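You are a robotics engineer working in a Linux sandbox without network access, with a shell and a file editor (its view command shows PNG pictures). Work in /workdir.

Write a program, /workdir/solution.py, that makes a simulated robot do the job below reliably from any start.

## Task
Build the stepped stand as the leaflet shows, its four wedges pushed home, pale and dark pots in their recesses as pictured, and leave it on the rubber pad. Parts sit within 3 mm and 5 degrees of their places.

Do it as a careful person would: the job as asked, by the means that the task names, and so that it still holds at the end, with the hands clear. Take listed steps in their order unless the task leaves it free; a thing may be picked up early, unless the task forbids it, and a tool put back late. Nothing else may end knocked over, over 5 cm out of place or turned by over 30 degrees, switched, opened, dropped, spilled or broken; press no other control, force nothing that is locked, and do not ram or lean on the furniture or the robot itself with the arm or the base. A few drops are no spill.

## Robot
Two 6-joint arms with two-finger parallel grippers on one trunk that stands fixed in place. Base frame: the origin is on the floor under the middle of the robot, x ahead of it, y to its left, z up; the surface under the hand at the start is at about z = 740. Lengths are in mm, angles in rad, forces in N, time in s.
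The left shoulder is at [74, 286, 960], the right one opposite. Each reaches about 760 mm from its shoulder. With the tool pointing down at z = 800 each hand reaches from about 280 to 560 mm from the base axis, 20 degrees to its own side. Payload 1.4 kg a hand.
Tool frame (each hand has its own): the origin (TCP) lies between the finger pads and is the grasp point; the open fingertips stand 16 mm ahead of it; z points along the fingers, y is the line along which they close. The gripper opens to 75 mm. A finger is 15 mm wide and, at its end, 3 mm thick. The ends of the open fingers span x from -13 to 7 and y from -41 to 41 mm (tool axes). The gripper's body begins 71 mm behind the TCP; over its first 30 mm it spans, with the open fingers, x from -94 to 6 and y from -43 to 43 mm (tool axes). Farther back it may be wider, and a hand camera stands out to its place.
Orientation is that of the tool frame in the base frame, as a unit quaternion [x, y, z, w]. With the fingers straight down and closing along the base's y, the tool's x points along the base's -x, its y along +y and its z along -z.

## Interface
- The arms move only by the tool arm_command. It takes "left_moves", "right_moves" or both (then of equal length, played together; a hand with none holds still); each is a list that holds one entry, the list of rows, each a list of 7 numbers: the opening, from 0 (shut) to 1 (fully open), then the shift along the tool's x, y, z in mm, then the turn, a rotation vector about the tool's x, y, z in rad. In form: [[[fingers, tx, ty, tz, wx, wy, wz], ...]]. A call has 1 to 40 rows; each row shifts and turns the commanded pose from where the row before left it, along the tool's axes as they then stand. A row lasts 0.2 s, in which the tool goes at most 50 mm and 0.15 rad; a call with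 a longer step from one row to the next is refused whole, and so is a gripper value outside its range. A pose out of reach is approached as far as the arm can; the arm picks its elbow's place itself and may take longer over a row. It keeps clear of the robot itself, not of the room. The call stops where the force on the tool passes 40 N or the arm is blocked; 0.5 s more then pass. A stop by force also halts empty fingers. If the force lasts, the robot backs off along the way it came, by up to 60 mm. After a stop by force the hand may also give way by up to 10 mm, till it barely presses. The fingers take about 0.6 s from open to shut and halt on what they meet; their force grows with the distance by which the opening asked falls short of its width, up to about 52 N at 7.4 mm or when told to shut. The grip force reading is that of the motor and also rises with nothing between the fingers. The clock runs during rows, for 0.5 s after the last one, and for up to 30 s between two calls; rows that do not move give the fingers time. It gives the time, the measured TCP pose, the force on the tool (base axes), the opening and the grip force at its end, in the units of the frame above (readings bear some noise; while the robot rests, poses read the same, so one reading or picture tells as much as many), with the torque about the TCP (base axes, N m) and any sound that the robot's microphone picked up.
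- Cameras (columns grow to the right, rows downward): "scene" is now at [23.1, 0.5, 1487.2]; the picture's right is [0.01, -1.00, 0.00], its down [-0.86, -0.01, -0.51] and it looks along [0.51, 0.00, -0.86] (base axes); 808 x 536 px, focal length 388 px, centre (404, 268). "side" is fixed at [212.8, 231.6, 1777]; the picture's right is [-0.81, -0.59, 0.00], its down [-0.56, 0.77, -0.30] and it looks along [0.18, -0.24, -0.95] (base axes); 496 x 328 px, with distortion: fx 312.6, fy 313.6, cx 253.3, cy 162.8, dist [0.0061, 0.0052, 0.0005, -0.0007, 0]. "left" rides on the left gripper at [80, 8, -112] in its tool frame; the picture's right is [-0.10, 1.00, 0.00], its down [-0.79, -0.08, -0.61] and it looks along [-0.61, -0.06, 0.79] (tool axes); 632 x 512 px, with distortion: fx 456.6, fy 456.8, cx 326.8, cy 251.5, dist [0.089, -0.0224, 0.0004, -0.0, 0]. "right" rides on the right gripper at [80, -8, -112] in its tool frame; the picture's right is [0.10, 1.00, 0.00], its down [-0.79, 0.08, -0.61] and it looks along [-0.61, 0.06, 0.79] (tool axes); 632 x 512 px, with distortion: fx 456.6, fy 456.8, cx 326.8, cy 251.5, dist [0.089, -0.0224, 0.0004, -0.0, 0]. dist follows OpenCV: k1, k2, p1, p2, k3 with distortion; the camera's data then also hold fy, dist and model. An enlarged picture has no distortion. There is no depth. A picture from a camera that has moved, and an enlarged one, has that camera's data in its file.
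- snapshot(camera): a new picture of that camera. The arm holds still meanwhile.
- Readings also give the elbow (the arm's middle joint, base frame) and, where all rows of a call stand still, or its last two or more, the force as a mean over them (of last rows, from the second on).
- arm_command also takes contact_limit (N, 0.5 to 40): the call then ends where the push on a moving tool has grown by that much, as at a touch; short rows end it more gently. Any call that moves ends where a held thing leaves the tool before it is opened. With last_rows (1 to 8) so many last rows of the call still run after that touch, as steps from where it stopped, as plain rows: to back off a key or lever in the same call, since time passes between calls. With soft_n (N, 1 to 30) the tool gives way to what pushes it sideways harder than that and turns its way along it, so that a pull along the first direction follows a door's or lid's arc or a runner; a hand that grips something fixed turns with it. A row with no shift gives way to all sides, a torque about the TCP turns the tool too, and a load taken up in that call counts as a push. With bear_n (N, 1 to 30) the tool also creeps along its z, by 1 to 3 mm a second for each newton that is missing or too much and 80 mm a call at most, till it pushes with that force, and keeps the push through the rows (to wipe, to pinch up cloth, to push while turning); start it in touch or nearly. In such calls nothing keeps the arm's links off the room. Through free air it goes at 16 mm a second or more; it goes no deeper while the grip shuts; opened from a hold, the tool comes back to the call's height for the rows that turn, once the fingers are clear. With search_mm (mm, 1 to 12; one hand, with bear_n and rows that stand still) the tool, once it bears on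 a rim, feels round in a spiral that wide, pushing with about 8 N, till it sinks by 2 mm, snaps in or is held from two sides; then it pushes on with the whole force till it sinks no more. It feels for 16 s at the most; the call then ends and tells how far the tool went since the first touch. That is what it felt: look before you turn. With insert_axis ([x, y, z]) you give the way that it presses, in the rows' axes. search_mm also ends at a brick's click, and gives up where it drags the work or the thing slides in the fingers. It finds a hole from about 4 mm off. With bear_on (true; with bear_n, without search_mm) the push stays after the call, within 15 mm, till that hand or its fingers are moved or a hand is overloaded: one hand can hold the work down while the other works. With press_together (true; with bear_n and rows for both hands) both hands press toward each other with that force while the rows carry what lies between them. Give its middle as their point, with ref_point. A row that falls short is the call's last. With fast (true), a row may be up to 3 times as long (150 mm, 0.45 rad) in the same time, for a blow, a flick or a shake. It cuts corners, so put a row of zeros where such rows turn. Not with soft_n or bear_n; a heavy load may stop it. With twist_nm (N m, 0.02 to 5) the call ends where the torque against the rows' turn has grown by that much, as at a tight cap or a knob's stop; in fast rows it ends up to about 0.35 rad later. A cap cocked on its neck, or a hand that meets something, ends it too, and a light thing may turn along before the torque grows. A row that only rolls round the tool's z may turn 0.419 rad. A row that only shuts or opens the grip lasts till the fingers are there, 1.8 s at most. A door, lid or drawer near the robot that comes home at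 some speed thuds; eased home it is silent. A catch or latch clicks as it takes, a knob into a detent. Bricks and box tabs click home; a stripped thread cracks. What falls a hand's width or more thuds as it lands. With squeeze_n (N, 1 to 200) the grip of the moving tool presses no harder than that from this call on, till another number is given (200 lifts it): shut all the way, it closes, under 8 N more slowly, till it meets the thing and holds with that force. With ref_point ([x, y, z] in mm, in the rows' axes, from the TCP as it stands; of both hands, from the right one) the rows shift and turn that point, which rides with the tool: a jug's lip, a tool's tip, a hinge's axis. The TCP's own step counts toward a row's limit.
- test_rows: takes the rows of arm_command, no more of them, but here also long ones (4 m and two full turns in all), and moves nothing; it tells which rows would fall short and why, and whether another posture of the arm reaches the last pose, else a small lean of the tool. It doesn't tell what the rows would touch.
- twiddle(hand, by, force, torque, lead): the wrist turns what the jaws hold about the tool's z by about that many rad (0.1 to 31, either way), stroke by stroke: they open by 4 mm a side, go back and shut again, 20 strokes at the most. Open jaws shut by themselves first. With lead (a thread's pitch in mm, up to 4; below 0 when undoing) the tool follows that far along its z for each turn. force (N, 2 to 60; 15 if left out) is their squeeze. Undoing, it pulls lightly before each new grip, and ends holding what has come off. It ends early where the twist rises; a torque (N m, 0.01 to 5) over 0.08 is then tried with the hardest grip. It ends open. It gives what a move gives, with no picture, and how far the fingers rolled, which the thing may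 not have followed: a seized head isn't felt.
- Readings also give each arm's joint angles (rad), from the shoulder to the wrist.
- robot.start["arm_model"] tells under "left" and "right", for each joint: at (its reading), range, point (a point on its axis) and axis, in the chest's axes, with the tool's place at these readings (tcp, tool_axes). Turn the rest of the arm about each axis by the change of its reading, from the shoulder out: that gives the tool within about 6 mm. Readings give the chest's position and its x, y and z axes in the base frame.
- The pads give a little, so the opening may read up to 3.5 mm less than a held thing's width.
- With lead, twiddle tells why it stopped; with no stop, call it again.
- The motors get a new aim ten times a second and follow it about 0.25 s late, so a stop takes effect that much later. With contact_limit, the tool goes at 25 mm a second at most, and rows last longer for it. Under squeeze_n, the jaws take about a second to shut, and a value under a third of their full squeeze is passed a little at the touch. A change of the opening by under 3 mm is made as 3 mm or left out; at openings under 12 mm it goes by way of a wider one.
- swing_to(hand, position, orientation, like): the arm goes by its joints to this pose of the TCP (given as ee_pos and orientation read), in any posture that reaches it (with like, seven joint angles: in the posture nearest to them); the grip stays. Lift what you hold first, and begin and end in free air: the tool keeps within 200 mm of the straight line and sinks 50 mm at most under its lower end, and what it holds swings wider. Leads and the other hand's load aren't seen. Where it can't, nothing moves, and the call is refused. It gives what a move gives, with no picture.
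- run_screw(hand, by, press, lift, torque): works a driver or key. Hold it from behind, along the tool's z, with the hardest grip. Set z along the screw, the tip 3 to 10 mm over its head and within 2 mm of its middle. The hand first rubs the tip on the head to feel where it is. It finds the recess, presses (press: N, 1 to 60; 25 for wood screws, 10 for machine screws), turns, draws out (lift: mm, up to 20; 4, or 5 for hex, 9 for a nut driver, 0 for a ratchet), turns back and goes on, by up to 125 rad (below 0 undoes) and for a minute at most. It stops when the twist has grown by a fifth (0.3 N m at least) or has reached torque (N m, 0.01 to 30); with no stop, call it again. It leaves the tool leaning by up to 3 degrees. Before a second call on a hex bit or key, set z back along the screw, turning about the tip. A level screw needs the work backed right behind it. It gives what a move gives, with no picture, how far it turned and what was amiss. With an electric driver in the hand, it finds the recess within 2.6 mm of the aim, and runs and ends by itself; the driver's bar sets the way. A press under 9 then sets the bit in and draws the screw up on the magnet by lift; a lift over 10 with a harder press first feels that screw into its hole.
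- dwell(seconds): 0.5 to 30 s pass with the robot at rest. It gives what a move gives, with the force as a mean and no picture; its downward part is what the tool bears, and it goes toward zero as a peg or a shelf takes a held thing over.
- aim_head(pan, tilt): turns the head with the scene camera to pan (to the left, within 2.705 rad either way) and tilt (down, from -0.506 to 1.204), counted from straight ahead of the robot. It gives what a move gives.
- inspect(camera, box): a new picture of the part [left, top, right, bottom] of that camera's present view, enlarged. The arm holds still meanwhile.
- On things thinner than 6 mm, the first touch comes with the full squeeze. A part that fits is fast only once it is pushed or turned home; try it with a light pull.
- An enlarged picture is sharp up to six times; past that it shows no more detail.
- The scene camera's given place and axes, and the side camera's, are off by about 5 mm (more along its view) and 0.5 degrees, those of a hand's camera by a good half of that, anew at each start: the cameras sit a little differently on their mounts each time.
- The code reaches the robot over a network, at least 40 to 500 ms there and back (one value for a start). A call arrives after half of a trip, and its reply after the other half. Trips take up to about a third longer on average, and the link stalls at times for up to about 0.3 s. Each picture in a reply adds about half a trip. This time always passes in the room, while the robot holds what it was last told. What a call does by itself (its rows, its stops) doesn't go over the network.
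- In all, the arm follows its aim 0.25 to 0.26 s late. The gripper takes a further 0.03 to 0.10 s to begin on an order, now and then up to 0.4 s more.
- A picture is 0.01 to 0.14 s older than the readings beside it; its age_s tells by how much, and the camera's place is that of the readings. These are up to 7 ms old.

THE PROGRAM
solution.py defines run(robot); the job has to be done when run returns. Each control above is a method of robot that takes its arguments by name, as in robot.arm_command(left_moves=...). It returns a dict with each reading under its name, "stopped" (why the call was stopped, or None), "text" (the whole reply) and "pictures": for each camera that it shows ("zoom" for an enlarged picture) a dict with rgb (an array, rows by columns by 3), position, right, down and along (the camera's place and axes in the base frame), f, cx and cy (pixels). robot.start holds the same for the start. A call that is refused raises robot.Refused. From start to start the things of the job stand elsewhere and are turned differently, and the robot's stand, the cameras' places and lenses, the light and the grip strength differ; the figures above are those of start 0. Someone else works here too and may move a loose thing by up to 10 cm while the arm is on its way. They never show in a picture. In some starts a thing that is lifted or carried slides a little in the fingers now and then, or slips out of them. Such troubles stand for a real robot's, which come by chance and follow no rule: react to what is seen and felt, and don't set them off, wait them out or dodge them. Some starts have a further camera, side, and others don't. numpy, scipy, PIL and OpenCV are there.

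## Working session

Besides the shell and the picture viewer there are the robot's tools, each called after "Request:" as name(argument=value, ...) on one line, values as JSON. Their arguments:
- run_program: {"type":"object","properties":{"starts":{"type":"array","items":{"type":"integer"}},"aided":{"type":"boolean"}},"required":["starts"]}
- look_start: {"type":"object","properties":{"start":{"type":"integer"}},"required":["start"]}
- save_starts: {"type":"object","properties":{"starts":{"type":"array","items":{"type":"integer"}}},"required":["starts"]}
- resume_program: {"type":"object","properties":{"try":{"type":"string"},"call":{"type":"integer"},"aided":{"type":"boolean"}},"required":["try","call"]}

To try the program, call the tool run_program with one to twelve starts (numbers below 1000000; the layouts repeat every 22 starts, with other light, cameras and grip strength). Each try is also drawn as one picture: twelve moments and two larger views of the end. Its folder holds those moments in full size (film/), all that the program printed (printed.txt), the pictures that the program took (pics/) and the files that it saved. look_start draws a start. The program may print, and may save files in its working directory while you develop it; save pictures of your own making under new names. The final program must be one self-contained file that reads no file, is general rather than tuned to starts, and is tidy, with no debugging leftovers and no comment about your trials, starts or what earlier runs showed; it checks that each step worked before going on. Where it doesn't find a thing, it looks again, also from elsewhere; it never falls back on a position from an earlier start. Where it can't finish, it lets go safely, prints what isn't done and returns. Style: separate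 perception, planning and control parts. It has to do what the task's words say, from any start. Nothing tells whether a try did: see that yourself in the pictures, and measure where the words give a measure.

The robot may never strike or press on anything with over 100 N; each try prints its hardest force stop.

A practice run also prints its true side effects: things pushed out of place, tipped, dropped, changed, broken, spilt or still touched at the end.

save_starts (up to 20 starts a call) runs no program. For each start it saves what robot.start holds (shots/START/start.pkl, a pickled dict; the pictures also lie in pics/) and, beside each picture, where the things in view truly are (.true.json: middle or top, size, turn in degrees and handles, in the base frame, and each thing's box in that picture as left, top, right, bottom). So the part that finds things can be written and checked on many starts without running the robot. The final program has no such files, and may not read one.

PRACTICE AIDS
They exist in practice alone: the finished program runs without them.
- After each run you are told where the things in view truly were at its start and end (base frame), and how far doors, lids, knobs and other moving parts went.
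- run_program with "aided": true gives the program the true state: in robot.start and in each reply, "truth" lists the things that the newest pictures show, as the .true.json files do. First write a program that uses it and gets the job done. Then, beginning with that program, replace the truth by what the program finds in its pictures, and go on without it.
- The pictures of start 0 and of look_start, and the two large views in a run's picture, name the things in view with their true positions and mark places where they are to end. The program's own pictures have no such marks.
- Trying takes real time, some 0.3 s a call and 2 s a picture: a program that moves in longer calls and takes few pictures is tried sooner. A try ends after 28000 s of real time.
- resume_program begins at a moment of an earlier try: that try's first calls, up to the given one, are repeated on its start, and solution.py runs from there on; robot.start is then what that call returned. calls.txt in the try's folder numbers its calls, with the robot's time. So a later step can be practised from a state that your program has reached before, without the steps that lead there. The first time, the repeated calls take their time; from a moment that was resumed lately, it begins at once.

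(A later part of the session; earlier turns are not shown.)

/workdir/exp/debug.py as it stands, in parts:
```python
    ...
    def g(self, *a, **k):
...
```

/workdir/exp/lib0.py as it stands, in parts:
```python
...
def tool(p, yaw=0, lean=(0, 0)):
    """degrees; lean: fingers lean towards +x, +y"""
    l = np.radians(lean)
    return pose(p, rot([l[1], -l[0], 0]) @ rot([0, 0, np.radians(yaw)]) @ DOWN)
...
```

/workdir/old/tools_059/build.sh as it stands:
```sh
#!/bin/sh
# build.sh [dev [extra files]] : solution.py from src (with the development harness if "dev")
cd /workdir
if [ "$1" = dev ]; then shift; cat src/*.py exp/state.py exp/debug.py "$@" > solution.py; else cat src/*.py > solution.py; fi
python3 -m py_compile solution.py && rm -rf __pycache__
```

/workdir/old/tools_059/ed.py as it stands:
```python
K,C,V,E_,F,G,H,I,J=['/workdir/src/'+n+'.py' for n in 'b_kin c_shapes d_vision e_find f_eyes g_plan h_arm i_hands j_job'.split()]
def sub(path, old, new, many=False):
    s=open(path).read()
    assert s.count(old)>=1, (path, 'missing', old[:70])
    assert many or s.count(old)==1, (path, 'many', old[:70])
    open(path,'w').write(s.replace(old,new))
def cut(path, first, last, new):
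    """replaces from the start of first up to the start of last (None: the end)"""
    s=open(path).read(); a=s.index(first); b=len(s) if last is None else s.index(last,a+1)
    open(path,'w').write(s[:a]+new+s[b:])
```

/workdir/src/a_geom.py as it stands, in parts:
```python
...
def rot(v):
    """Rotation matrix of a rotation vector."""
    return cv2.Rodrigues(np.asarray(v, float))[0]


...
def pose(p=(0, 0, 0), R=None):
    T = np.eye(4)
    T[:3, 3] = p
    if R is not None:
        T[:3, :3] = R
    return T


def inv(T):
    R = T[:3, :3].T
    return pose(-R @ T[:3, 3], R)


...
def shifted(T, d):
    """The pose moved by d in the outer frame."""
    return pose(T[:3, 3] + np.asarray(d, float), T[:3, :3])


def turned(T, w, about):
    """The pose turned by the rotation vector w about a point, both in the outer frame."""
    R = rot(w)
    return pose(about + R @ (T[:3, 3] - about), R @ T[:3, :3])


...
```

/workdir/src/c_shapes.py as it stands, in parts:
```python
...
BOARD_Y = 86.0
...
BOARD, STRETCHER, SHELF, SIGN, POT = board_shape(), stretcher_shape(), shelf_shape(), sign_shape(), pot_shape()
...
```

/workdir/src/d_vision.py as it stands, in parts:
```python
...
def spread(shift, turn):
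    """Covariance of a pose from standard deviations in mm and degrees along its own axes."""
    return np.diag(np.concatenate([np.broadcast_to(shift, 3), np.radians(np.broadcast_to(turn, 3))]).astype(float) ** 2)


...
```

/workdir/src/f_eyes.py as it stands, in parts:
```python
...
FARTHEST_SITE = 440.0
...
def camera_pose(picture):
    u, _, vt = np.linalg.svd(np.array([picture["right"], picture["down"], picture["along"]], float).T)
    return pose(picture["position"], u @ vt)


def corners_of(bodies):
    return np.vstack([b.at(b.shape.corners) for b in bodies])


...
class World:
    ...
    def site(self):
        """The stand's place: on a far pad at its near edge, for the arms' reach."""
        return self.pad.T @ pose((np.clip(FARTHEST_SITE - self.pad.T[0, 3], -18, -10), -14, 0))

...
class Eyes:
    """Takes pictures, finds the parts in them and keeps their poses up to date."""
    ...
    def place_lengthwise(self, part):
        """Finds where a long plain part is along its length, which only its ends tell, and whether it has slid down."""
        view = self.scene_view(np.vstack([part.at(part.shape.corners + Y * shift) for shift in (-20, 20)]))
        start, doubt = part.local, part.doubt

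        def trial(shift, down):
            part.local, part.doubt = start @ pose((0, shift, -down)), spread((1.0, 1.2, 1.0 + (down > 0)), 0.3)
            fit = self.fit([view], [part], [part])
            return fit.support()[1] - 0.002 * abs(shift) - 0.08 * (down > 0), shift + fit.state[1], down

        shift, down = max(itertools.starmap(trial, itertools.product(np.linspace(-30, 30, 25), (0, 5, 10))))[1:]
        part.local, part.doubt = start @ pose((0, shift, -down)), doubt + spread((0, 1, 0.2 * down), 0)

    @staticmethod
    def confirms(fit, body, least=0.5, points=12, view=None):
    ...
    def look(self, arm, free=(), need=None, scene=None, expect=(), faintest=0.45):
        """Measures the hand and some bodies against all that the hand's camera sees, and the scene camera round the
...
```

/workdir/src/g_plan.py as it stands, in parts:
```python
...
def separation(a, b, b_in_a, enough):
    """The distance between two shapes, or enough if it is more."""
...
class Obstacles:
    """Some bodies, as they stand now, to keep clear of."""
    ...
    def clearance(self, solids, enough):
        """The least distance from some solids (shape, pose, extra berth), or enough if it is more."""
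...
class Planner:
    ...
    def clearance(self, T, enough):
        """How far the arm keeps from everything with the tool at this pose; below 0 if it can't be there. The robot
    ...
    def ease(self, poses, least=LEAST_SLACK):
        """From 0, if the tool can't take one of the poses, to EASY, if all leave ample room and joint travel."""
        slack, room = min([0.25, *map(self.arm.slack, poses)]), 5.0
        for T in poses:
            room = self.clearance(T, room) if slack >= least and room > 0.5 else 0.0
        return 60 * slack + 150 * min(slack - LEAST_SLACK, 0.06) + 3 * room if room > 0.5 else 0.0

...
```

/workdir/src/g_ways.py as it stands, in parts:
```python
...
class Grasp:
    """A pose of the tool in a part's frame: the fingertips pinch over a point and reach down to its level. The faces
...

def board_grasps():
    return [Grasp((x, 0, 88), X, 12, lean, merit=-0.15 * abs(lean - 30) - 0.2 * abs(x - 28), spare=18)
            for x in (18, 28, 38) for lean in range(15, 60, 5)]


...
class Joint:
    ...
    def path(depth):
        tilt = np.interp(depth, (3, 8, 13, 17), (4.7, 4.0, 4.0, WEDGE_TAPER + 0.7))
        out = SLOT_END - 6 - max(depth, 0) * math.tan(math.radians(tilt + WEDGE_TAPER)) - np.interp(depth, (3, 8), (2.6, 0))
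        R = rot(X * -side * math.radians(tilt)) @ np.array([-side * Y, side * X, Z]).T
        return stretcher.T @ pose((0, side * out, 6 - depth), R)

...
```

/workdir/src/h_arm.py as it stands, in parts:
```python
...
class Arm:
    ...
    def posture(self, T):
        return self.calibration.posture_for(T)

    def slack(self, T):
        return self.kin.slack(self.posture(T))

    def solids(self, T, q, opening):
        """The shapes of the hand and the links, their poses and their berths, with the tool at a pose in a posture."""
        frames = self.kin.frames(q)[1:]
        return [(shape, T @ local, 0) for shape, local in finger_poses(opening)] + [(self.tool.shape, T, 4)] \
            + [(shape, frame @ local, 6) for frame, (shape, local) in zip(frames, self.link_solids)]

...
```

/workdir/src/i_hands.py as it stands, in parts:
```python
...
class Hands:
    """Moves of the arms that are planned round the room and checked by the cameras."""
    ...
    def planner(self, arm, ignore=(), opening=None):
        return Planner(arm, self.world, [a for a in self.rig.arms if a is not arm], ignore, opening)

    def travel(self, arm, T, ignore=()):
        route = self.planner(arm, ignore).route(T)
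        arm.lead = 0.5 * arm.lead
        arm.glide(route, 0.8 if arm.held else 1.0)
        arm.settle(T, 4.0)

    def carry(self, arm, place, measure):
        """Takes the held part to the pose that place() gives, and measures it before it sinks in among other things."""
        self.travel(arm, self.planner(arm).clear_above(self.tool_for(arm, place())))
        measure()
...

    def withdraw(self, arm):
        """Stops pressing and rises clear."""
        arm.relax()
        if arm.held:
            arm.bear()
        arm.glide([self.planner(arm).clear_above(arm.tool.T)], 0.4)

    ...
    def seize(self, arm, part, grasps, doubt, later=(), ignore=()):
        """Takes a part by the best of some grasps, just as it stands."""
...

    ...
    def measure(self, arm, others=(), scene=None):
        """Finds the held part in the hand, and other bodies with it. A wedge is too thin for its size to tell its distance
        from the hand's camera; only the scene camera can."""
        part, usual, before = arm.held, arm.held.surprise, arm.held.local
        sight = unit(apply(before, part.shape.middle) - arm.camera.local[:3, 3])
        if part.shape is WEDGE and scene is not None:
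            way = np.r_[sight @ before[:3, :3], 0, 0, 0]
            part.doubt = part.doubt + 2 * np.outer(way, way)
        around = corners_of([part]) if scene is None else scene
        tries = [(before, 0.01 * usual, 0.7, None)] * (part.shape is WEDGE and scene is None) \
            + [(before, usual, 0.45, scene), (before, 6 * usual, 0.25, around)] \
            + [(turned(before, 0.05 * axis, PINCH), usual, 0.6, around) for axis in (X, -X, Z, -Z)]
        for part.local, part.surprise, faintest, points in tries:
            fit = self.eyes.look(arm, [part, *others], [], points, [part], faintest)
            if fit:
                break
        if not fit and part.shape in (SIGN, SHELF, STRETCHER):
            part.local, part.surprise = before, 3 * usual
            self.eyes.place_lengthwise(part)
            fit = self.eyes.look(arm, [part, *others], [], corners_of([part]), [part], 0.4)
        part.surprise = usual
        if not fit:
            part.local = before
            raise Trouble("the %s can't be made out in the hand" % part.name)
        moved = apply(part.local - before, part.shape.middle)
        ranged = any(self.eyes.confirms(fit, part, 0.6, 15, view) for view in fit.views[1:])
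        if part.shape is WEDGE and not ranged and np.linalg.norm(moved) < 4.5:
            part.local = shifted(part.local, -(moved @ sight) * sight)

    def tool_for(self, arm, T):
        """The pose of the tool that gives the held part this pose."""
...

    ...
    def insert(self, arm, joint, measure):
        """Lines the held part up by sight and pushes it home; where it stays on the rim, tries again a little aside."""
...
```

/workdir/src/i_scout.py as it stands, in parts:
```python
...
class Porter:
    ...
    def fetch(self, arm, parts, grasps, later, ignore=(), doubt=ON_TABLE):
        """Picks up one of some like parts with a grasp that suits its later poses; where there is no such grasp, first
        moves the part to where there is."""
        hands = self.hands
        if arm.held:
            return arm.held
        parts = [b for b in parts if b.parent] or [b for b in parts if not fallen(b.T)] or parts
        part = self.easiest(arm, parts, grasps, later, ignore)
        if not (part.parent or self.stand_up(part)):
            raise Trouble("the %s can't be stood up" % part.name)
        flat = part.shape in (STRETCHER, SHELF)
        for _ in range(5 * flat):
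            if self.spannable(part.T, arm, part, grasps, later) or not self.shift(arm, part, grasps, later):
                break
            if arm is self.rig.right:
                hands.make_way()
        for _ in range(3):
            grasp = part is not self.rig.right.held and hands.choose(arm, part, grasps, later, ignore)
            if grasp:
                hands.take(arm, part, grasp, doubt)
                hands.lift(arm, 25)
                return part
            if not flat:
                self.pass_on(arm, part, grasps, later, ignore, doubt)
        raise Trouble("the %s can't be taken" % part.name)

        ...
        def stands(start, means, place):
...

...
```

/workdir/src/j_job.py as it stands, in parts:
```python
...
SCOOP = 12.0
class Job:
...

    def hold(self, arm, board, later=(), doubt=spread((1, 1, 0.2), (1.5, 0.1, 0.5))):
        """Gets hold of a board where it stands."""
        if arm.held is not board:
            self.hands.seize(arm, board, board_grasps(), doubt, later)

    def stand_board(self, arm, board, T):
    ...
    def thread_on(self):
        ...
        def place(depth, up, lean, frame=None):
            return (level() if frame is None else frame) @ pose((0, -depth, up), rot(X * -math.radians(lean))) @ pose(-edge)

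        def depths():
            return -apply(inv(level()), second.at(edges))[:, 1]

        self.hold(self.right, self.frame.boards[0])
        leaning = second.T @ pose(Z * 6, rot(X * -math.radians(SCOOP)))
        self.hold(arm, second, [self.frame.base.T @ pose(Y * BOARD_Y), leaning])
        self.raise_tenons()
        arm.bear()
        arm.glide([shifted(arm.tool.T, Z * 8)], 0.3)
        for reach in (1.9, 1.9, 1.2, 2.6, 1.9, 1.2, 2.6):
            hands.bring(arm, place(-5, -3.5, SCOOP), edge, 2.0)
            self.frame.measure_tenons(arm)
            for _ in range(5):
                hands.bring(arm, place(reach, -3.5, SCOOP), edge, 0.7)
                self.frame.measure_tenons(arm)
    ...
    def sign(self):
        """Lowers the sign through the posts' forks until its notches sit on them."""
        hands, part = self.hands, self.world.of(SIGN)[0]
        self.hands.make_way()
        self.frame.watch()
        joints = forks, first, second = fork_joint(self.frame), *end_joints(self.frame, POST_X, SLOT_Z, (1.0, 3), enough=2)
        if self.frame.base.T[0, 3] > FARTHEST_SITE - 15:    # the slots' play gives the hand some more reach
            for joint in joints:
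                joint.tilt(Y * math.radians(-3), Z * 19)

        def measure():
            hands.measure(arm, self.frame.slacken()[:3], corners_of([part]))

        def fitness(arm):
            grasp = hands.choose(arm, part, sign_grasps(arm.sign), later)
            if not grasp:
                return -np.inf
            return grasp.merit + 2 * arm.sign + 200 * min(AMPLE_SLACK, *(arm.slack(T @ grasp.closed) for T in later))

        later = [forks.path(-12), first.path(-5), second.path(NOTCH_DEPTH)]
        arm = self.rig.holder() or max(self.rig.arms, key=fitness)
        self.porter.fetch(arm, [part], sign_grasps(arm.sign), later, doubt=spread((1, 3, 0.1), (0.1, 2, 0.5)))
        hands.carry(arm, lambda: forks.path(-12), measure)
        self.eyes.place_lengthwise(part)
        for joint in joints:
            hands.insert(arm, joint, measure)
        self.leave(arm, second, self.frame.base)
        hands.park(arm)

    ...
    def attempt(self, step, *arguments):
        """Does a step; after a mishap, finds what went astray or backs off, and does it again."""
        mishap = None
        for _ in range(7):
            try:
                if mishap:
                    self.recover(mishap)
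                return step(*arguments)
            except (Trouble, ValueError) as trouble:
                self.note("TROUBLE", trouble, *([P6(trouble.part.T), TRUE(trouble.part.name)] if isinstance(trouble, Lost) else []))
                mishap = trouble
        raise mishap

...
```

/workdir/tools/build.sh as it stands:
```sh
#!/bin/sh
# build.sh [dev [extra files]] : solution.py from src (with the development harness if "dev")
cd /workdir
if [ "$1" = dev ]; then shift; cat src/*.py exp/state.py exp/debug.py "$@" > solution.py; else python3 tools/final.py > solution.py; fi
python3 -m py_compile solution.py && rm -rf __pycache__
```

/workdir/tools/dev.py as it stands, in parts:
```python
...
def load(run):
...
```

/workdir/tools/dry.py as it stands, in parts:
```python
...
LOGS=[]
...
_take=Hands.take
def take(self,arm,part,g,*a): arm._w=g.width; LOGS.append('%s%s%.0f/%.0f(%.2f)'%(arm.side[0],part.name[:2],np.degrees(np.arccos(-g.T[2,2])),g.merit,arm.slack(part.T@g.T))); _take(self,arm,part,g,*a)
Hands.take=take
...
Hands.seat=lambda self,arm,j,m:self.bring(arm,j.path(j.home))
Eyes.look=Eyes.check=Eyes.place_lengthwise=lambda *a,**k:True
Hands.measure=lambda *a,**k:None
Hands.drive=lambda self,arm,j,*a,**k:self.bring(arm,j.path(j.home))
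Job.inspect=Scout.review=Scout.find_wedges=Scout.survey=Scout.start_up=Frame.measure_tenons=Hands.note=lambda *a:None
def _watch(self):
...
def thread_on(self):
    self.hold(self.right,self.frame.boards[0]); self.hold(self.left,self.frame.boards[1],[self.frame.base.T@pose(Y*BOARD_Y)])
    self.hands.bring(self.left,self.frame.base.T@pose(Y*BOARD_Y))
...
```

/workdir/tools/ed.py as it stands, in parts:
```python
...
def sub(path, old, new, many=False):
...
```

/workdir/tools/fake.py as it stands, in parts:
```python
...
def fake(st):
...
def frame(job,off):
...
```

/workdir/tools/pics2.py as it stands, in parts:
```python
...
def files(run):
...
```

```bash
cd /workdir && python3 - <<'E'
for s,a,b in ((213,290,640),):
    L=[l.split() for l in open(f'runs/070_start{s}/calls.txt') if l[0].isdigit()]
    out=[]
    for i,c in enumerate(L):
        if a<=int(c[0])<=b:
            dt=float(c[1])-float(L[i-1][1])
            out.append({'arm_command':'.' if dt<4.5 else f'[{c[0]}:{dt:.0f}]','snapshot':'S','inspect':'I','aim_head':'H'}[c[3]])
    print(''.join(out))
E
grep -n "WEDGE_HOME" src/c_shapes.py src/g_ways.py | head -3 | cut -c1-170; grep -h "NOTE left wedge\|NOTE driven [0-9.]* \[[-0-9. ]*\] \[" runs/069_start{131,153,135,207,202}/log.txt | grep "left wedge" | cut -c1-95; cat src/f_frame.py | sed -n 1,91p | grep -n "def watch" -A22
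```

```text
src/c_shapes.py:118:WEDGE_TAPER, WEDGE_HOME, SLOT_END = 5.7, 18.5, 107.7
src/g_ways.py:159:                  overrun=WEDGE_HOME + 2, tight=True)
src/g_ways.py:160:    rest = Joint(path, WEDGE_HOME, across, mouth.play, push=(12, 12), aside=side * along, enough=1.8, tight=True)
[425 682s] NOTE left wedge True 18.91 [-0.1  0.9 -0.4] [ 0.2 -0.2  0. ] [383.0, -168.0, 778.0] 
[515 838s] NOTE left wedge True 20.35 [ 0.6 -0.1 -1.9] [ 0.3  0.7 -0.2] [383.0, -166.0, 779.0] 
[635 1060s] NOTE left wedge True 19.28 [ 0.1  0.6 -0.8] [ 0.2  0.6 -0. ] [384.0, -167.0, 778.0]
[728 1220s] NOTE left wedge True 18.13 [ 0.7 -0.3  0.3] [ 0.3  0.8 -0.2] [385.0, -166.0, 778.0]
[454 687s] NOTE left wedge True 18.90 [-0.3  0.9 -0.3] [0.5 0.  0.2] [385.0, -175.0, 778.0] yaw
[617 946s] NOTE left wedge True 20.08 [-0.3 -0.2 -1.6] [-0.6  0.9 -0.2] [385.0, -172.0, 779.0] 
[698 1079s] NOTE left wedge True 18.73 [ 0.1  0.3 -0.2] [-0.   0.1 -0. ] [385.0, -173.0, 778.0]
[787 1218s] NOTE left wedge True 19.21 [-0.  -0.4 -0.7] [-0.6  0.5 -0.7] [386.0, -173.0, 779.0]
[369 539s] NOTE left wedge True 18.96 [-2.5  1.5 -0.2] [ 1.6 -0.2  1.5] [239.0, -229.0, 778.0] 
[474 704s] NOTE left wedge True 20.33 [-0.6  0.1 -1.8] [-1.   1.4  0.6] [240.0, -229.0, 779.0] 
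[527 785s] NOTE left wedge True 19.63 [ 0.1  0.  -1.2] [-0.  0. -0.] [240.0, -229.0, 778.0] yaw
[614 922s] NOTE left wedge True 19.39 [-0.2 -0.2 -0.9] [-0.1  0.5 -0.8] [240.0, -228.0, 778.0] 
[354 560s] NOTE left wedge True 18.79 [ 0.1  0.7 -0.3] [ 0.9 -0.2  0.3] [292.0, -172.0, 778.0] 
[442 706s] NOTE left wedge True 19.33 [ 0.2 -0.1 -0.9] [-0.2  1.1  0.1] [294.0, -173.0, 778.0] 
[508 820s] NOTE left wedge True 18.75 [ 0.3  0.2 -0.3] [-0.1  0.1 -0. ] [294.0, -173.0, 778.0] 
[602 978s] NOTE left wedge True 20.28 [ 0.6 -0.3 -1.9] [-0.5  1.2 -0.7] [296.0, -175.0, 778.0] 
[353 605s] NOTE left wedge True 19.28 [ 0.7 -0.6 -0.9] [-0.4 -0.3  0.2] [339.0, -123.0, 779.0] 
[452 780s] NOTE left wedge True 20.40 [ 0.1 -0.3 -1.9] [-0.6  1.  -0.3] [336.0, 76.0, 777.0] ya
[559 975s] NOTE left wedge True 19.49 [ 0.9  0.2 -1.1] [-0.   0.3 -0.1] [336.0, 76.0, 777.0] ya
[682 1192s] NOTE left wedge True 18.32 [ 0.7 -0.4  0.1] [0.1 0.1 0.3] [336.0, 76.0, 777.0] yaw 
56:    def watch(self):
57-        """Measures the frame afresh, searching the pad for it if need be, and then what lies across it."""
58-        eyes, before = self.eyes, self.base.T
59-        view = eyes.scene_view(corners_of(self.parts()))
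60-        if min(self.fit(view, before)) < 0.55:
61-            low, high = self.world.around(-220, 220)
62-            view = eyes.scene_view(block(*zip(low, high), (PAD_Z, PAD_Z + 60)))
63-            likely = Overhead([view], low, high).candidates(FRAME, pose(Z * PAD_Z), np.radians(range(-40, 41, 2)), 6, 12)
64-            self.fit(view, max([before] + [T for _, T in likely], key=lambda T: sum(self.fit(view, T))))
65-            view = eyes.scene_view(corners_of(self.parts()))
66-            if max(self.fit(view, self.base.T)) < 0.45:
67-                self.fit(view, before)
68-                raise Trouble("the frame can't be made out")
69-        across = [part for part in self.world.placed if part.shape in (SHELF, SIGN)]
70-        for part, x, z in zip(across, (*STEP_X, POST_X), (*STEP_Z, SLOT_Z - NOTCH_DEPTH)):
71-            part.T, part.doubt = self.bridge(x, z, (0, 0)), spread((0.6, 0.6, 0.1), (0.05, 0.2, 0.3))
72-        if across:
73-            eyes.fit([view], across, across).keep()
74-
75-    def overhang(self):
76-        """How far the boards stand out over the pad's edge."""
77-        return (np.abs(apply(inv(self.world.pad.T), corners_of(self.boards))[:, :2]) - PAD.high[:2]).max()
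78-Traceback (most recent call last):
  File "<stdin>", line 7, in <module>
KeyError: 'swing_to'
```

```bash
cd /workdir && python3 - <<'E'
exec(open('/workdir/tools/ed.py').read())
sub(I,"fit = self.eyes.look(arm, [part, *others], [], corners_of([part]), [part], 0.4)","fit = self.eyes.look(arm, [part, *others], [], corners_of([part]), [part], 0.25)")
sub(F,'''which only its ends tell, and whether it has slid down."""''','''which only its ends tell, and whether it has slid down.
        Gives how far that is from where it was thought to be."""''')
sub(F,'''doubt + spread((0, 1, 0.2 * down), 0)
''','''doubt + spread((0, 1, 0.2 * down), 0)
        return math.hypot(shift, down)
''')
sub(J,'''        self.eyes.place_lengthwise(part)
''','''        for _ in range(3):
            if self.eyes.place_lengthwise(part) < 5:
                break
            hands.carry(arm, lambda: forks.path(-12), measure)
''')
sub(W,'''def board_grasps():
    return [Grasp((x, 0, 88), X, 12, lean, merit=-0.15 * abs(lean - 30) - 0.2 * abs(x - 28), spare=18)
            for x in (18, 28, 38) for lean in range(15, 60, 5)]
''','''def board_grasps(spares=(18,)):
    return [Grasp((x, 0, 88), X, 12, lean, merit=-0.15 * abs(lean - 30) - 0.2 * abs(x - 28) + 0.5 * (spare - 18),
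                  spare=spare) for x in (18, 28, 38) for lean in range(15, 60, 5) for spare in spares]
''')
sub(J,'''    def hold(self, arm, board, later=(), doubt=spread((1, 1, 0.2), (1.5, 0.1, 0.5))):
        """Gets hold of a board where it stands."""
        if arm.held is not board:
            self.hands.seize(arm, board, board_grasps(), doubt, later)
''','''    def hold(self, arm, board, later=(), doubt=spread((1, 1, 0.2), (1.5, 0.1, 0.5)), spares=(18,)):
        """Gets hold of a board where it stands."""
        if arm.held is not board:
            self.hands.seize(arm, board, board_grasps(spares), doubt, later)
''')
sub(J,'''        self.hold(arm, second, [self.frame.base.T @ pose(Y * BOARD_Y), leaning])
''','''        later = [self.frame.base.T @ pose(Y * BOARD_Y), leaning]
        self.hold(arm, second, later, spares=(18, 46))    # it stands free, and topples at a touch
''')
L=[l.split() for l in open('runs/070_start213/calls.txt') if l[0].isdigit()]
out=[]
for i,c in enumerate(L):
    if 270<=int(c[0])<=560:
        dt=float(c[1])-float(L[i-1][1])
        out.append({'arm_command':'.' if dt<4.5 else f'[{c[0]}:{dt:.0f}]','snapshot':'S','inspect':'I'}.get(c[3],'?'))
print(''.join(out))
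E
grep -n "def resting_poses" -A14 src/*.py | cut -d- -f3- | cut -c1-150;  grep -n "def resting_doubt" -A8 src/*.py | cut -d- -f3- | cut -c1-150
```

```text
I......[277:5].IIIIII.S..S.......S[298:7]SI.SI..SI........SI.........SI.......SI...SI[343:6]II.S..S.......S[359:8]SS...S.........S[376:5]I[378:6]S...S....S[389:7]SI.SI....SI.SI.SI.SI.SI.SI.......SI........SI.......?.?.SI......?.?.?.SI...SI[467:8]II.S..S......S[482:7]SI.SI..SI.SI........SI........SI.......SI........SI...SI[539:7]II.S..S........S[556:9]SS..
src/f_eyes.py:25:def resting_poses(shape, level=TABLE_Z):
    """How a part may rest on a level, and the turns about the vertical that tell those poses apart."""
    upright, half = pose(Z * (level - shape.low[2])), 180 // len(shape.symmetries)
    if shape in (POT, WEDGE):
        return [(upright, range(-half, half, 5))] + [(shifted(T, Z * level), range(-180, 180, 5)) for T in lying(shape)]
    return [(upright, range(-half, half, 2))]


def resting_doubt(shape, T):
    """How well the pose of a part that rests on a level surface is known at first sight. A wedge's foot isn't flat."""
    if fallen(T):
        return along(spread((2.5, 2.5, 0.7), (1, 1, 3)), T)
    return ON_TABLE + (shape is WEDGE) * spread(0.2, (0.3, 3.5, 1))


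src/f_eyes.py:33:def resting_doubt(shape, T):
    """How well the pose of a part that rests on a level surface is known at first sight. A wedge's foot isn't flat."""
    if fallen(T):
        return along(spread((2.5, 2.5, 0.7), (1, 1, 3)), T)
    return ON_TABLE + (shape is WEDGE) * spread(0.2, (0.3, 3.5, 1))


def camera_pose(picture):
    u, _, vt = np.linalg.svd(np.array([picture["right"], picture["down"], picture["along"]], float).T)
```

```bash
cd /workdir && sed -n 94,150p src/h_arm.py; awk '$1>=420 && $1<=470' runs/070_start213/calls.txt | awk '{printf "%s:%s:%s ", $1,$2,substr($4,1,2)}'; grep -c swing_to runs/070_start*/calls.txt runs/068_start*/calls.txt | grep -v ":0"
```

```text
    def _send(self, aims, **options):
        """Plays rows through the given aims."""
        rows = []
        for aim in aims:
            d, w = gap(self.aim, aim)
            n = 1 + int(max(np.linalg.norm(d) / 48, np.linalg.norm(w) / 0.145))
            for i in range(n):
                step = inv(between(self.aim, aim, i / n)) @ between(self.aim, aim, (i + 1) / n)
                rows.append([self.order / STROKE, *map(float, step[:3, 3]), *map(float, rotvec(step))])
            self.aim = aim
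        for i in range(0, len(rows), 40):
            reply = self.rig.call("arm_command", **{self.side + "_moves": [rows[i:i + 40]]}, **options)
            stopped = reply["stopped"] or "out of reach" in reply["text"] and "out of reach"
            if stopped:
                self.aim, self.lead = self.read, np.zeros(6)
                self.own_berth += 4 * ("robot's body" in reply["text"])
                if not reply["stopped"]:
                    self._aim_at_rest()
                break
        for arm in self.rig.arms:
            if arm.held and (arm.opening < arm.grip_width - 3 or arm is self and "left the tool" in reply["text"]):
                raise Lost(arm.held)
        return stopped

    def _aim_at_rest(self):
        """Sets the motors' aim, which is not known after rows that fell short, to where the tool is."""
        self.rig.call("swing_to", hand=self.side, position=self.aim[:3, 3].tolist(), like=list(self.angles),
                      orientation=Rotation.from_matrix(self.aim[:3, :3]).as_quat().tolist())

    def play(self, poses, efforts=None):
        """Sends the tool through poses, one to a row, and each with its own effort if these are given; tells why it was
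        stopped, if it was."""
        postures = [self.posture(T) for T in poses]
        if any(q is None for q in postures):
            raise Trouble("a place is out of reach")
        aims = []
        for before, q, self.effort in zip([self.q] + postures, postures, efforts or [self.effort] * len(poses)):
            self.sense = np.clip(self.sense + (q - before) / 0.003, -1, 1)
            aims.append(self.kin.forward(q + self.lead + self.friction * self.sense + self._strain(q)))
        return self._send(aims)

    def _strain(self, q):
        """How far the soft joints must be asked beyond a posture to bear the load and to exert the effort there, each
        a force and the point of the tool at which it acts."""
        wrench = np.zeros(6)
        for force, point in filter(None, (self.load, self.effort)):
            wrench += np.r_[force, np.cross(self.kin.forward(q)[:3, :3] @ point, force)]
        return self.kin.jacobian(q).T @ wrench / self.STIFFNESS

    def bear(self):
        """Takes the held part's weight."""
        weight, centre = self.held.shape.heft
        self.load = weight * Z, apply(self.held.local, centre)

    def glide(self, waypoints, pace=1.0):
        """Goes along straight lines through the waypoints, gently at their ends."""
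        poses, A = [], self.tool.T
420:657.0:ar 421:658.7:ar 422:660.4:ar 423:660.5:sn 424:660.8:in 425:663.5:ar 426:665.2:ar 427:666.9:ar 428:668.6:ar 429:670.3:ar 430:672.0:ar 431:673.6:ar 432:675.5:ar 433:675.7:sn 434:676.0:in 435:679.3:ar 436:681.1:ar 437:682.8:ar 438:684.5:ar 439:686.2:ar 440:687.9:ar 441:688.9:ar 442:689.9:sw 443:691.1:ar 444:692.1:sw 445:693.6:ar 446:693.7:sn 447:694.0:in 448:697.0:ar 449:698.7:ar 450:700.4:ar 451:702.1:ar 452:703.8:ar 453:704.6:ar 454:705.6:sw 455:706.8:ar 456:707.8:sw 457:708.8:ar 458:709.8:sw 459:711.2:ar 460:711.4:sn 461:711.7:in 462:713.9:ar 463:715.0:ar 464:716.7:ar 465:716.9:sn 466:717.1:in 467:725.0:ar 468:725.2:in 469:725.9:in 470:730.1:ar runs/070_start213/calls.txt:5
runs/070_start223/calls.txt:5
```

```bash
cd /workdir && python3 tools/pics2.py 070_start213 3 440 433 446 460 434 461 465 466 469 541 && cp /tmp/a.jpg /tmp/b213.jpg; grep -n swing_to runs/070_start223/calls.txt | cut -c1-40 | tr '\n' ' '; python3 - <<'E'
import json,sys,numpy as np
sys.path.insert(0,'tools'); import pics2
m,_,_=pics2.files('070_start213')
for c in (390,423,433,446,460,465):
    if c in m:
        p=json.load(open(m[c][:-4]+'.json')); print(c,np.round(p['position'],1),np.round(p['right'],2),np.round(p['along'],2))
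E
```

```text
ok 386 386
767:767 1269.2 s swing_to 778:778 1290.1 s swing_to 789:789 1311.7 s swing_to 800:800 1333.6 s swing_to 811:811 1355.3 s swing_to 390 [239.3 228.1 900. ] [ 1.   -0.06  0.06] [-0.05 -0.99 -0.12]
423 [239.5 225.4 814. ] [ 1.   -0.05  0.06] [-0.06 -1.    0.03]
433 [239.2 222.2 804.1] [ 1.   -0.05  0.07] [-0.05 -1.    0.07]
446 [236.5 226.  813.4] [ 1.   -0.04  0.06] [-0.04 -1.    0.01]
460 [232.1 229.1 805. ] [ 1.   -0.02  0.08] [-0.02 -1.    0.06]
465 [231.1 239.4 830.1] [ 1.   -0.02  0.08] [-0.02 -1.    0.07]
```

View /tmp/b213.jpg

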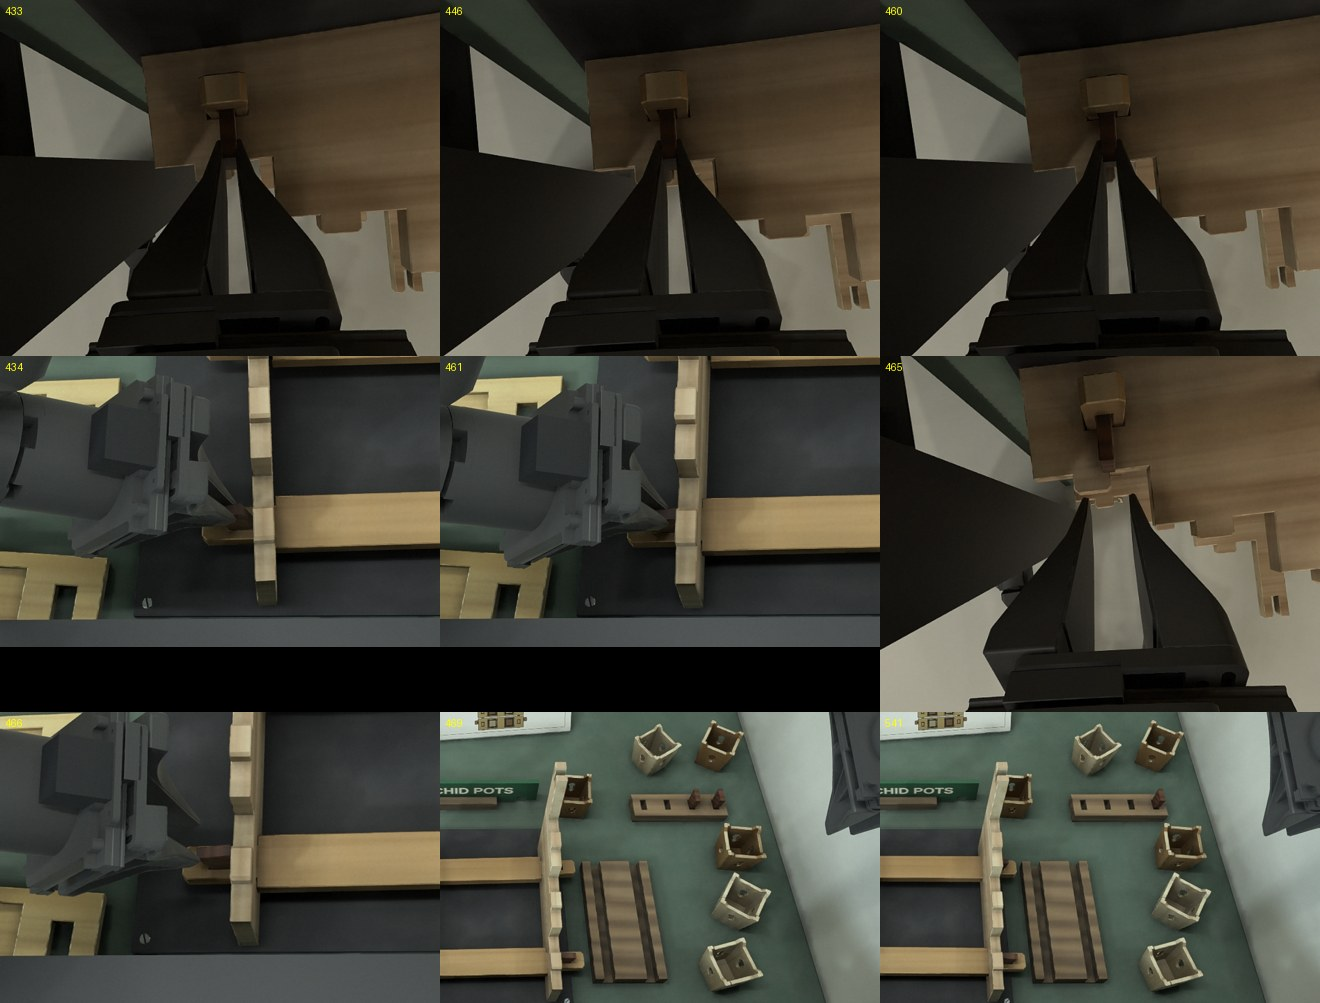

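```bash
cd /workdir && grep -hi "out of reach\|fell short\|robot's body" runs/06[0-9]_start*/log.txt | grep -v "raise\|File" | cut -c1-330 | sed 's/^\[[0-9]* [0-9]*s\]//' | awk 'NR<=8'; python3 tools/pics2.py 070_start223 3 400 $(awk '$1>=755 && $1<=782 && ($4=="snapshot"||$4=="inspect"){printf "%s ",$1}' runs/070_start223/calls.txt | cut -d' ' -f1-6); awk '$1>=752 && $1<=822' runs/070_start223/calls.txt | awk '{printf "%s:%.0f:%s ", $1,$2,substr($4,1,2)}'; sed -n 60,108p src/g_plan.py; grep -n "def wedge_grasps" -A16 src/g_ways.py
```

```text
   l 5 at [239.2  92.1 800.6] miss [ 0.7 -5.2  1.4] F [ 0.4  1.2 16.8] o 5.80 left hand out of reach, approached as far as the arm can: row 1 (row 1: the arm would meet the robot's body; short by 4.0 mm and 0.017 rad)
   l 5 at [239.8  91.3 799.5] miss [ 0.6 -4.3  2.6] F [-2.3  2.1 15.8] o 5.80 left hand out of reach, approached as far as the arm can: row 1 (row 1: the arm would meet the robot's body; short by 7.0 mm and 0.017 rad)
   l 5 at [239.8  94.3 798.8] miss [ 1.2 -6.4  3.3] F [-0.4 -1.1 11.7] o 5.80 left hand out of reach, approached as far as the arm can: row 1 (row 1: the arm would meet the robot's body; short by 20.0 mm and 0.087 rad)
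   l 7 at [240.4  96.2 799. ] miss [ 0.7 -9.1  3.3] F [-0.7 -3.   7.6] o 5.80 left hand out of reach, approached as far as the arm can: row 3 (row 3: the arm would meet the robot's body; short by 23.0 mm and 0.087 rad)
 NOTE TROUBLE the stretcher is out of reach
 NOTE TROUBLE the stretcher is out of reach
 NOTE TROUBLE the stretcher is out of reach
 NOTE TROUBLE the stretcher is out of reach
ok 392 392
752:1247:ar 753:1249:ar 754:1250:ar 755:1252:ar 756:1252:sn 757:1253:in 758:1255:ar 759:1257:ar 760:1259:ar 761:1259:sn 762:1260:in 763:1261:in 764:1266:ar 765:1266:sn 766:1268:ar 767:1269:sw 768:1270:ar 769:1272:ar 770:1274:ar 771:1275:ar 772:1280:ar 773:1280:in 774:1281:in 775:1287:ar 776:1287:sn 777:1289:ar 778:1290:sw 779:1291:ar 780:1293:ar 781:1294:ar 782:1296:ar 783:1301:ar 784:1301:in 785:1302:in 786:1308:ar 787:1308:sn 788:1311:ar 789:1312:sw 790:1313:ar 791:1315:ar 792:1316:ar 793:1318:ar 794:1323:ar 795:1323:in 796:1324:in 797:1330:ar 798:1330:sn 799:1333:ar 800:1334:sw 801:1335:ar 802:1337:ar 803:1338:ar 804:1340:ar 805:1345:ar 806:1345:in 807:1346:in 808:1352:ar 809:1352:sn 810:1354:ar 811:1355:sw 812:1356:ar 813:1359:ar 814:1360:ar 815:1362:ar 816:1367:ar 817:1367:in 818:1368:in 819:1374:ar 820:1374:sn 821:1376:ar 822:1376:sn     ROOM, EASY = 12.0, 39.0

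    def __init__(self, arm, world, others, ignore=(), opening=None):
        self.arm, self.slack = arm, 0.04
        self.opening = max(arm.opening, arm.order) if opening is None else opening
        self.load = [(b.shape, inv(arm.tool.T) @ b.T) for b in world.parts if arm.tool in b.chain() and b not in ignore]
        bodies = world.things() + world.fences + [b for other in others for b in other.bodies()]
        self.obstacles = Obstacles([b for b in bodies if b not in ignore and arm.tool not in b.chain()])
        self.trunk = Obstacles([world.trunk])

    def clearance(self, T, enough):
        """How far the arm keeps from everything with the tool at this pose; below 0 if it can't be there. The robot
        guards its trunk by the readings, so the hand has to be clear of that as it is read, too."""
        arm, q = self.arm, self.arm.posture(T)
        if q is None or arm.kin.slack(q) < self.slack:
            return -99.0
        solids = arm.solids(T, q, self.opening)
        (upper_arm, upper_pose, _), berth = solids[-3], arm.own_berth
        enough = separation(upper_arm, arm.tool.shape, inv(upper_pose) @ T, enough + berth) - berth
        enough = self.trunk.clearance([(arm.tool.shape, arm.kin.forward(q), berth)], enough)
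        return self.obstacles.clearance(solids + [(shape, T @ local, 0) for shape, local in self.load], enough)

    def ease(self, poses, least=LEAST_SLACK):
        """From 0, if the tool can't take one of the poses, to EASY, if all leave ample room and joint travel."""
        slack, room = min([0.25, *map(self.arm.slack, poses)]), 5.0
        for T in poses:
            room = self.clearance(T, room) if slack >= least and room > 0.5 else 0.0
        return 60 * slack + 150 * min(slack - LEAST_SLACK, 0.06) + 3 * room if room > 0.5 else 0.0

    def _passable(self, A, B, margin):
        d, w = gap(A, B)
        n = 2 + int(np.linalg.norm(d) / 12 + np.linalg.norm(w) / 0.07)
        for s in sorted(np.arange(1, n) / n, key=lambda s: abs(s - 0.5)):
            T = between(A, B, s)
            if self.clearance(T, margin(T)) < margin(T) - 0.01:
                return False
        return True

    def _waypoints(self, A, B, count):
        rng = np.random.default_rng(count)
        points = [shifted(T, Z * up) for T in (A, B) for up in (25, 50, 90, 140, 200)]
        qa, qb = self.arm.posture(A), self.arm.posture(B)
        for _ in range(count):
            s = np.clip(rng.uniform(-0.25, 1.25), 0, 1)
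            R = rot(Y * -rng.uniform(0, 0.5) * (rng.random() < 0.3)) @ self.arm.kin.forward(qa + s * (qb - qa))[:3, :3]
            p = between(A, B, s)[:3, 3] + rng.normal(0, 0.3 * count ** 0.5 * 15, 3) * (1, 1, 0) + Z * rng.uniform(0, 240)
            points.append(pose(p, R))
        return points

32:def wedge_grasps():
33-    """The hand leans to the wedge's -x side and has its camera there."""
34-    return [Grasp((-2.2, 0, 30), X, 7, lean, merit=-0.1 * abs(lean - 30), spare=12) for lean in range(8, 58, 2)]
35-
36-
37-def blind_wedge_grasps():
38-    """The hand stands almost upright, with its camera on the wedge's +x side."""
39-    return [Grasp((0, 0, 30), -X, 7, lean, merit=-0.3 * abs(lean + 8), spare=12) for lean in range(-20, 0, 2)]
40-
41-
42-@functools.cache
43-def shelf_grasps(side):
44-    return [Grasp((0, side * y, 1.5), -side * Y, 58, lean, side * tip,
45-                  merit=-0.15 * abs(lean - 30) - 0.12 * abs(y - 5) - 1.5 * tip)
46-            for y in (-10, 0, 10, 35) for lean in range(15, 50, 5) for tip in (0, 3)]
47-
48-
```

View /tmp/a.jpg

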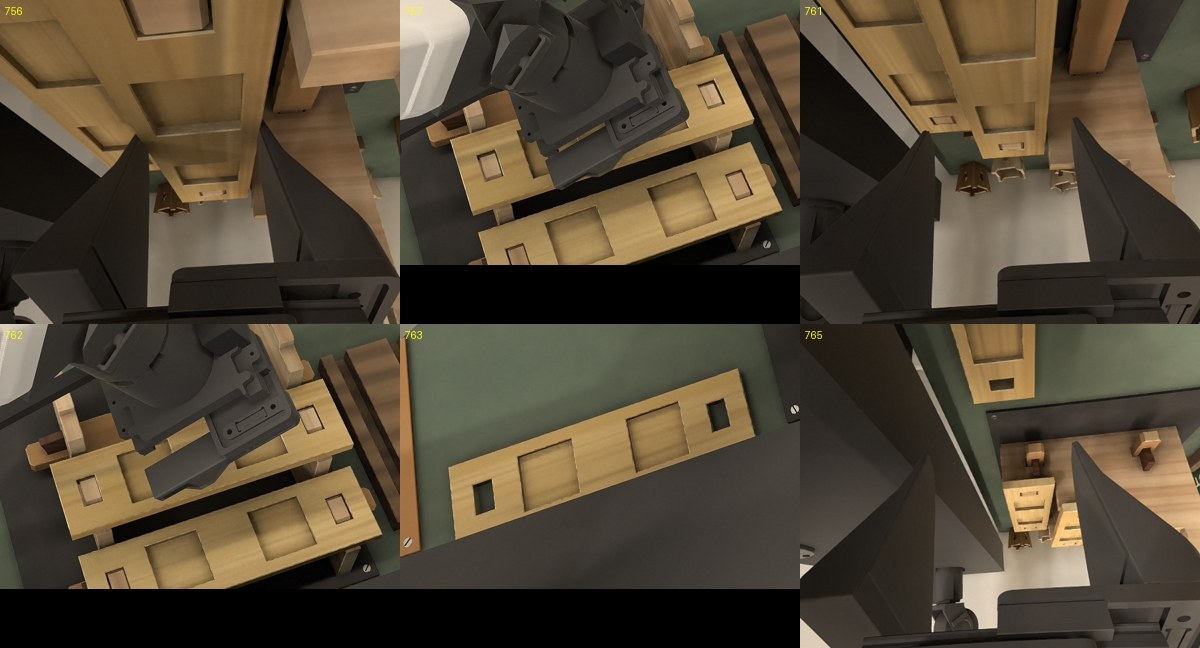

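```bash
cd /workdir && grep -n "def site" -A7 src/f_eyes.py | cut -c1-150; grep -n "trunk" src/f_eyes.py src/c_shapes.py | cut -c1-210; grep -n "^TRUNK" -A3 src/c_shapes.py | cut -c1-200; grep -n "own_berth" src/h_arm.py | head -1; tools/build.sh dev; cd tools; cat > r_tmp.py <<'E'
from fake import *
import pics2
np.set_printoptions(precision=1,suppress=True)
m,_,_=pics2.files('070_start213')
job=fake(15); w=job.world; arm=job.left
T=camera_pose(json.load(open(m[433][:-4]+'.json')))@inv(arm.camera.local)
print(T[:3,3],np.degrees(np.arccos(-T[2,2])), w.site()[:3,3])
for name,U in [('as is',T),('down20',shifted(T,-20*Z)),('down20 +x8',shifted(T,(8,0,-20))),('down20 +y10',shifted(T,(0,10,-20))),('down20 -y10',shifted(T,(0,-10,-20))),('lean-8',turned(shifted(T,-20*Z),X*0.14,T[:3,3])),('lean+8',turned(shifted(T,-20*Z),X*-0.14,T[:3,3]))]:
    q=arm.posture(U)
    if q is None: print(name,None); continue
    s=arm.solids(U,q,6); ua,up,_=s[-3]
    print(name,'lean %.0f'%np.degrees(np.arccos(-U[2,2])),'slack %.2f'%arm.kin.slack(q),'upper %.1f'%separation(ua,arm.tool.shape,inv(up)@U,80),'trunk %.1f'%Obstacles([w.trunk]).clearance([(arm.tool.shape,U,0)],80),['%.0f'%Obstacles([w.trunk]).clearance([x],80) for x in s[-3:]],np.round(q,2).tolist())
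E
python3 r_tmp.py
```

```text
82:    def site(self):
83-        """The stand's place: on a far pad at its near edge, for the arms' reach."""
84-        return self.pad.T @ pose((np.clip(FARTHEST_SITE - self.pad.T[0, 3], -18, -10), -14, 0))
85-
86-    def flat_parts(self):
87-        return [b for b in self.parts if corners_of([b])[:, 2].max() < TABLE_Z + 15]
88-
89-    def set_pad(self, T):
src/f_eyes.py:67:        self.trunk = Body("trunk", Shape([block((-80, 150), (-405, 405), (600, 893))]), np.eye(4))
src/f_eyes.py:95:        self.fences.append(self.trunk)
src/f_eyes.py:133:        screens = [b for arm in self.rig.arms for b in arm.links + [arm.tool]] + [self.world.trunk]
43:    own_berth = 6.0       # the room that the hand leaves to the robot itself; it grows whenever the robot asks for more
[232.3  84.6 809.6] 56.49764066177723 [305. -14. 744.]
as is lean 56 slack 0.22 upper 72.2 trunk 37.3 ['20', '39', '31'] [0.52, 0.08, 2.83, -0.43, 0.76, -0.74]
down20 lean 56 slack 0.21 upper 75.0 trunk 37.3 ['18', '28', '23'] [0.52, 0.22, 2.85, -0.58, 0.76, -0.74]
down20 +x8 lean 56 slack 0.24 upper 80.0 trunk 45.3 ['18', '28', '30'] [0.51, 0.23, 2.81, -0.54, 0.75, -0.77]
down20 +y10 lean 56 slack 0.20 upper 73.9 trunk 37.3 ['18', '29', '25'] [0.48, 0.2, 2.86, -0.53, 0.74, -0.8]
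down20 -y10 lean 56 slack 0.22 upper 76.5 trunk 37.3 ['17', '27', '22'] [0.57, 0.24, 2.83, -0.62, 0.79, -0.7]
lean-8 lean 48 slack 0.28 upper 72.2 trunk 37.3 ['18', '38', '30'] [0.59, 0.13, 2.78, -0.34, 0.9, -0.76]
lean+8 lean 65 slack 0.15 upper 76.4 trunk 37.3 ['14', '18', '14'] [0.46, 0.36, 2.9, -0.88, 0.63, -0.7]
```

```bash
cd /workdir && python3 - <<'E'
exec(open('/workdir/tools/ed.py').read())
sub(F,'''        """The stand's place: on a far pad at its near edge, for the arms' reach."""
        return self.pad.T @ pose((np.clip(FARTHEST_SITE - self.pad.T[0, 3], -18, -10), -14, 0))
''','''        """The stand's place: on a far pad at its near edge, for the arms' reach; on a near pad clear of the trunk."""
        ahead = np.interp(self.pad.T[0, 3] - FARTHEST_SITE, (-115, -85, 10, 18), (0, -10, -10, -18))
        return self.pad.T @ pose((ahead, -14, 0))
''')
sub(I,'''    def withdraw(self, arm):
''','''    def hoist(self, arm, T):
        """Takes the held part straight up to the height of a pose and level over to it, if the arm can do that."""
        over = self.tool_for(arm, T)
        way = [shifted(arm.tool.T, Z * (over - arm.tool.T)[2, 3]), over]
        if self.planner(arm).ease(way):
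            for waypoint in way:
                self.travel(arm, waypoint)

    def withdraw(self, arm):
''')
sub(J,'''        hands.carry(arm, lambda: forks.path(-12), measure)
        for _ in range(3):
            if self.eyes.place_lengthwise(part) < 5:
                break
            hands.carry(arm, lambda: forks.path(-12), measure)
''','''        hands.hoist(arm, forks.path(-40))
        for _ in range(3):
            hands.carry(arm, lambda: forks.path(-18), measure)
            if self.eyes.place_lengthwise(part) < 5:
                break
''')
sub(J,"later = [forks.path(-12), first.path(-5)","later = [forks.path(-18), first.path(-5)")
sub(J,"for _ in range(7):\n            try:","for _ in range(10):\n            try:")
E
tools/build.sh dev; cd tools; python3 - <<'E'
s=open('dry.py').read()
s=s.replace("Eyes.look=Eyes.check=Eyes.place_lengthwise=lambda *a,**k:True","Eyes.look=Eyes.check=Eyes.place_lengthwise=lambda *a,**k:True\n_ho=Hands.hoist\ndef ho(self,arm,T): _ho(self,arm,T); LOGS.append('Hoist%.0f'%np.linalg.norm((arm.held.T-T)[:3,3]))\nHands.hoist=ho")
s=s.replace("part.name[:2],np.degrees","part.name[:2]+('W' if part.shape is BOARD and g.opening>40 else ''),np.degrees")
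s=s.replace("        self.hold(self.right,self.frame.boards[0]); self.hold","XX").replace("self.hold(self.left,self.frame.boards[1],[self.frame.base.T@pose(Y*BOARD_Y)])","self.hold(self.left,self.frame.boards[1],[self.frame.base.T@pose(Y*BOARD_Y),self.frame.boards[1].T@pose(Z*6,rot(X*-math.radians(SCOOP)))],spares=(18,46))")
open('dry.py','w').write(s)
E
(timeout 300 python3 dry.py -v 15 14 9 > /tmp/d1.txt 2>&1 & timeout 300 python3 dry.py -v 3 16 13 > /tmp/d2.txt 2>&1; wait); cat /tmp/d1.txt /tmp/d2.txt | sed 's/ rpo[^ ]*//g' | cut -c1-520
```

```text
15 None [315.   0.] 29s ok rbo30/-2(0.56) lst30/-0(0.44) lst35/-1(0.26) rbo30/-2(0.48) rbo35/-1(0.69) lboW35/13(0.68) rwe38/-1(0.67) rwe30/-0(0.62) lwe38/-1(0.53) rwe8/-0(0.25) rwe30/-0(0.61) lwe56/-3(0.61) lsh30/-1(0.46) lsh30/-1(0.32) R[24. 40.  7.]32/5 lsh30/-1(0.33) lsi30/-0(0.33) Hoist235
14 None [ 415. -100.] 70s ok rbo35/-1(0.69) lst35/-1(0.17) R[38.  0. -3.]32/45 lst35/-10(0.17) rbo35/-1(0.69) rbo35/-1(0.66) lboW35/13(0.50) rwe38/-1(0.50) rwe30/-0(0.41) lwe56/-3(0.35) rwe30/-0(0.39) rwe8/-0(0.50) rwe30/-0(0.37) lwe56/-3(0.35) lsh30/-1(0.56) lsh30/-1(0.42) rsh45/-4(0.28) lsi60/-11(0.13) Hoist239
9 None [365. -50.] 48s ok rbo35/-1(0.59) lst30/-0(0.36) lst40/-2(0.17) rbo35/-1(0.55) rbo35/-1(0.69) lboW35/13(0.62) rwe38/-1(0.60) rwe30/-0(0.53) lwe56/-3(0.50) rwe2/-2(0.13) rwe30/-0(0.50) lwe56/-3(0.50) lsh30/-1(0.67) lsh30/-1(0.45) lsh30/-1(0.53) lsi55/-4(0.27) Hoist238
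3 None [ 315. -100.] 37s ok rbo30/-2(0.44) lst30/-0(0.47) lst45/-2(0.20) rbo30/-2(0.44) rbo35/-1(0.51) lboW35/13(0.59) rwe38/-1(0.67) rwe30/-0(0.60) lwe56/-3(0.43) rwe8/-0(0.20) rwe30/-0(0.56) lwe56/-3(0.43) lsh30/-1(0.61) lsh30/-1(0.61) R[24. 40.  7.]32/5 lsh30/-1(0.32) lsi45/-3(0.30) Hoist234
16 None [415.   0.] 55s ok rbo35/-1(0.65) lst30/-0(0.18) R[0. 0. 7.]33/35 lst35/-10(0.15) rbo40/-2(0.68) rbo35/-1(0.58) lboW35/13(0.61) rwe38/-1(0.50) rwe30/-0(0.44) lwe56/-3(0.53) rwe30/-0(0.43) rwe8/-0(0.34) rwe30/-0(0.43) lwe56/-3(0.53) lsh30/-1(0.42) lsh30/-1(0.36) lsh30/-1(0.42) lsi60/-4(0.15) Hoist238
13 None [ 365. -100.] 48s ok rbo35/-1(0.55) lst30/-0(0.17) lst35/-1(0.40) rbo35/-1(0.56) rbo35/-1(0.64) lboW35/13(0.56) rwe38/-1(0.59) rwe30/-0(0.51) lwe56/-3(0.40) rwe30/-0(0.50) rwe8/-0(0.56) rwe30/-0(0.47) lwe56/-3(0.40) lsh30/-1(0.65) lsh30/-1(0.52) lsh35/-1(0.39) lsi60/-5(0.26) Hoist238
```

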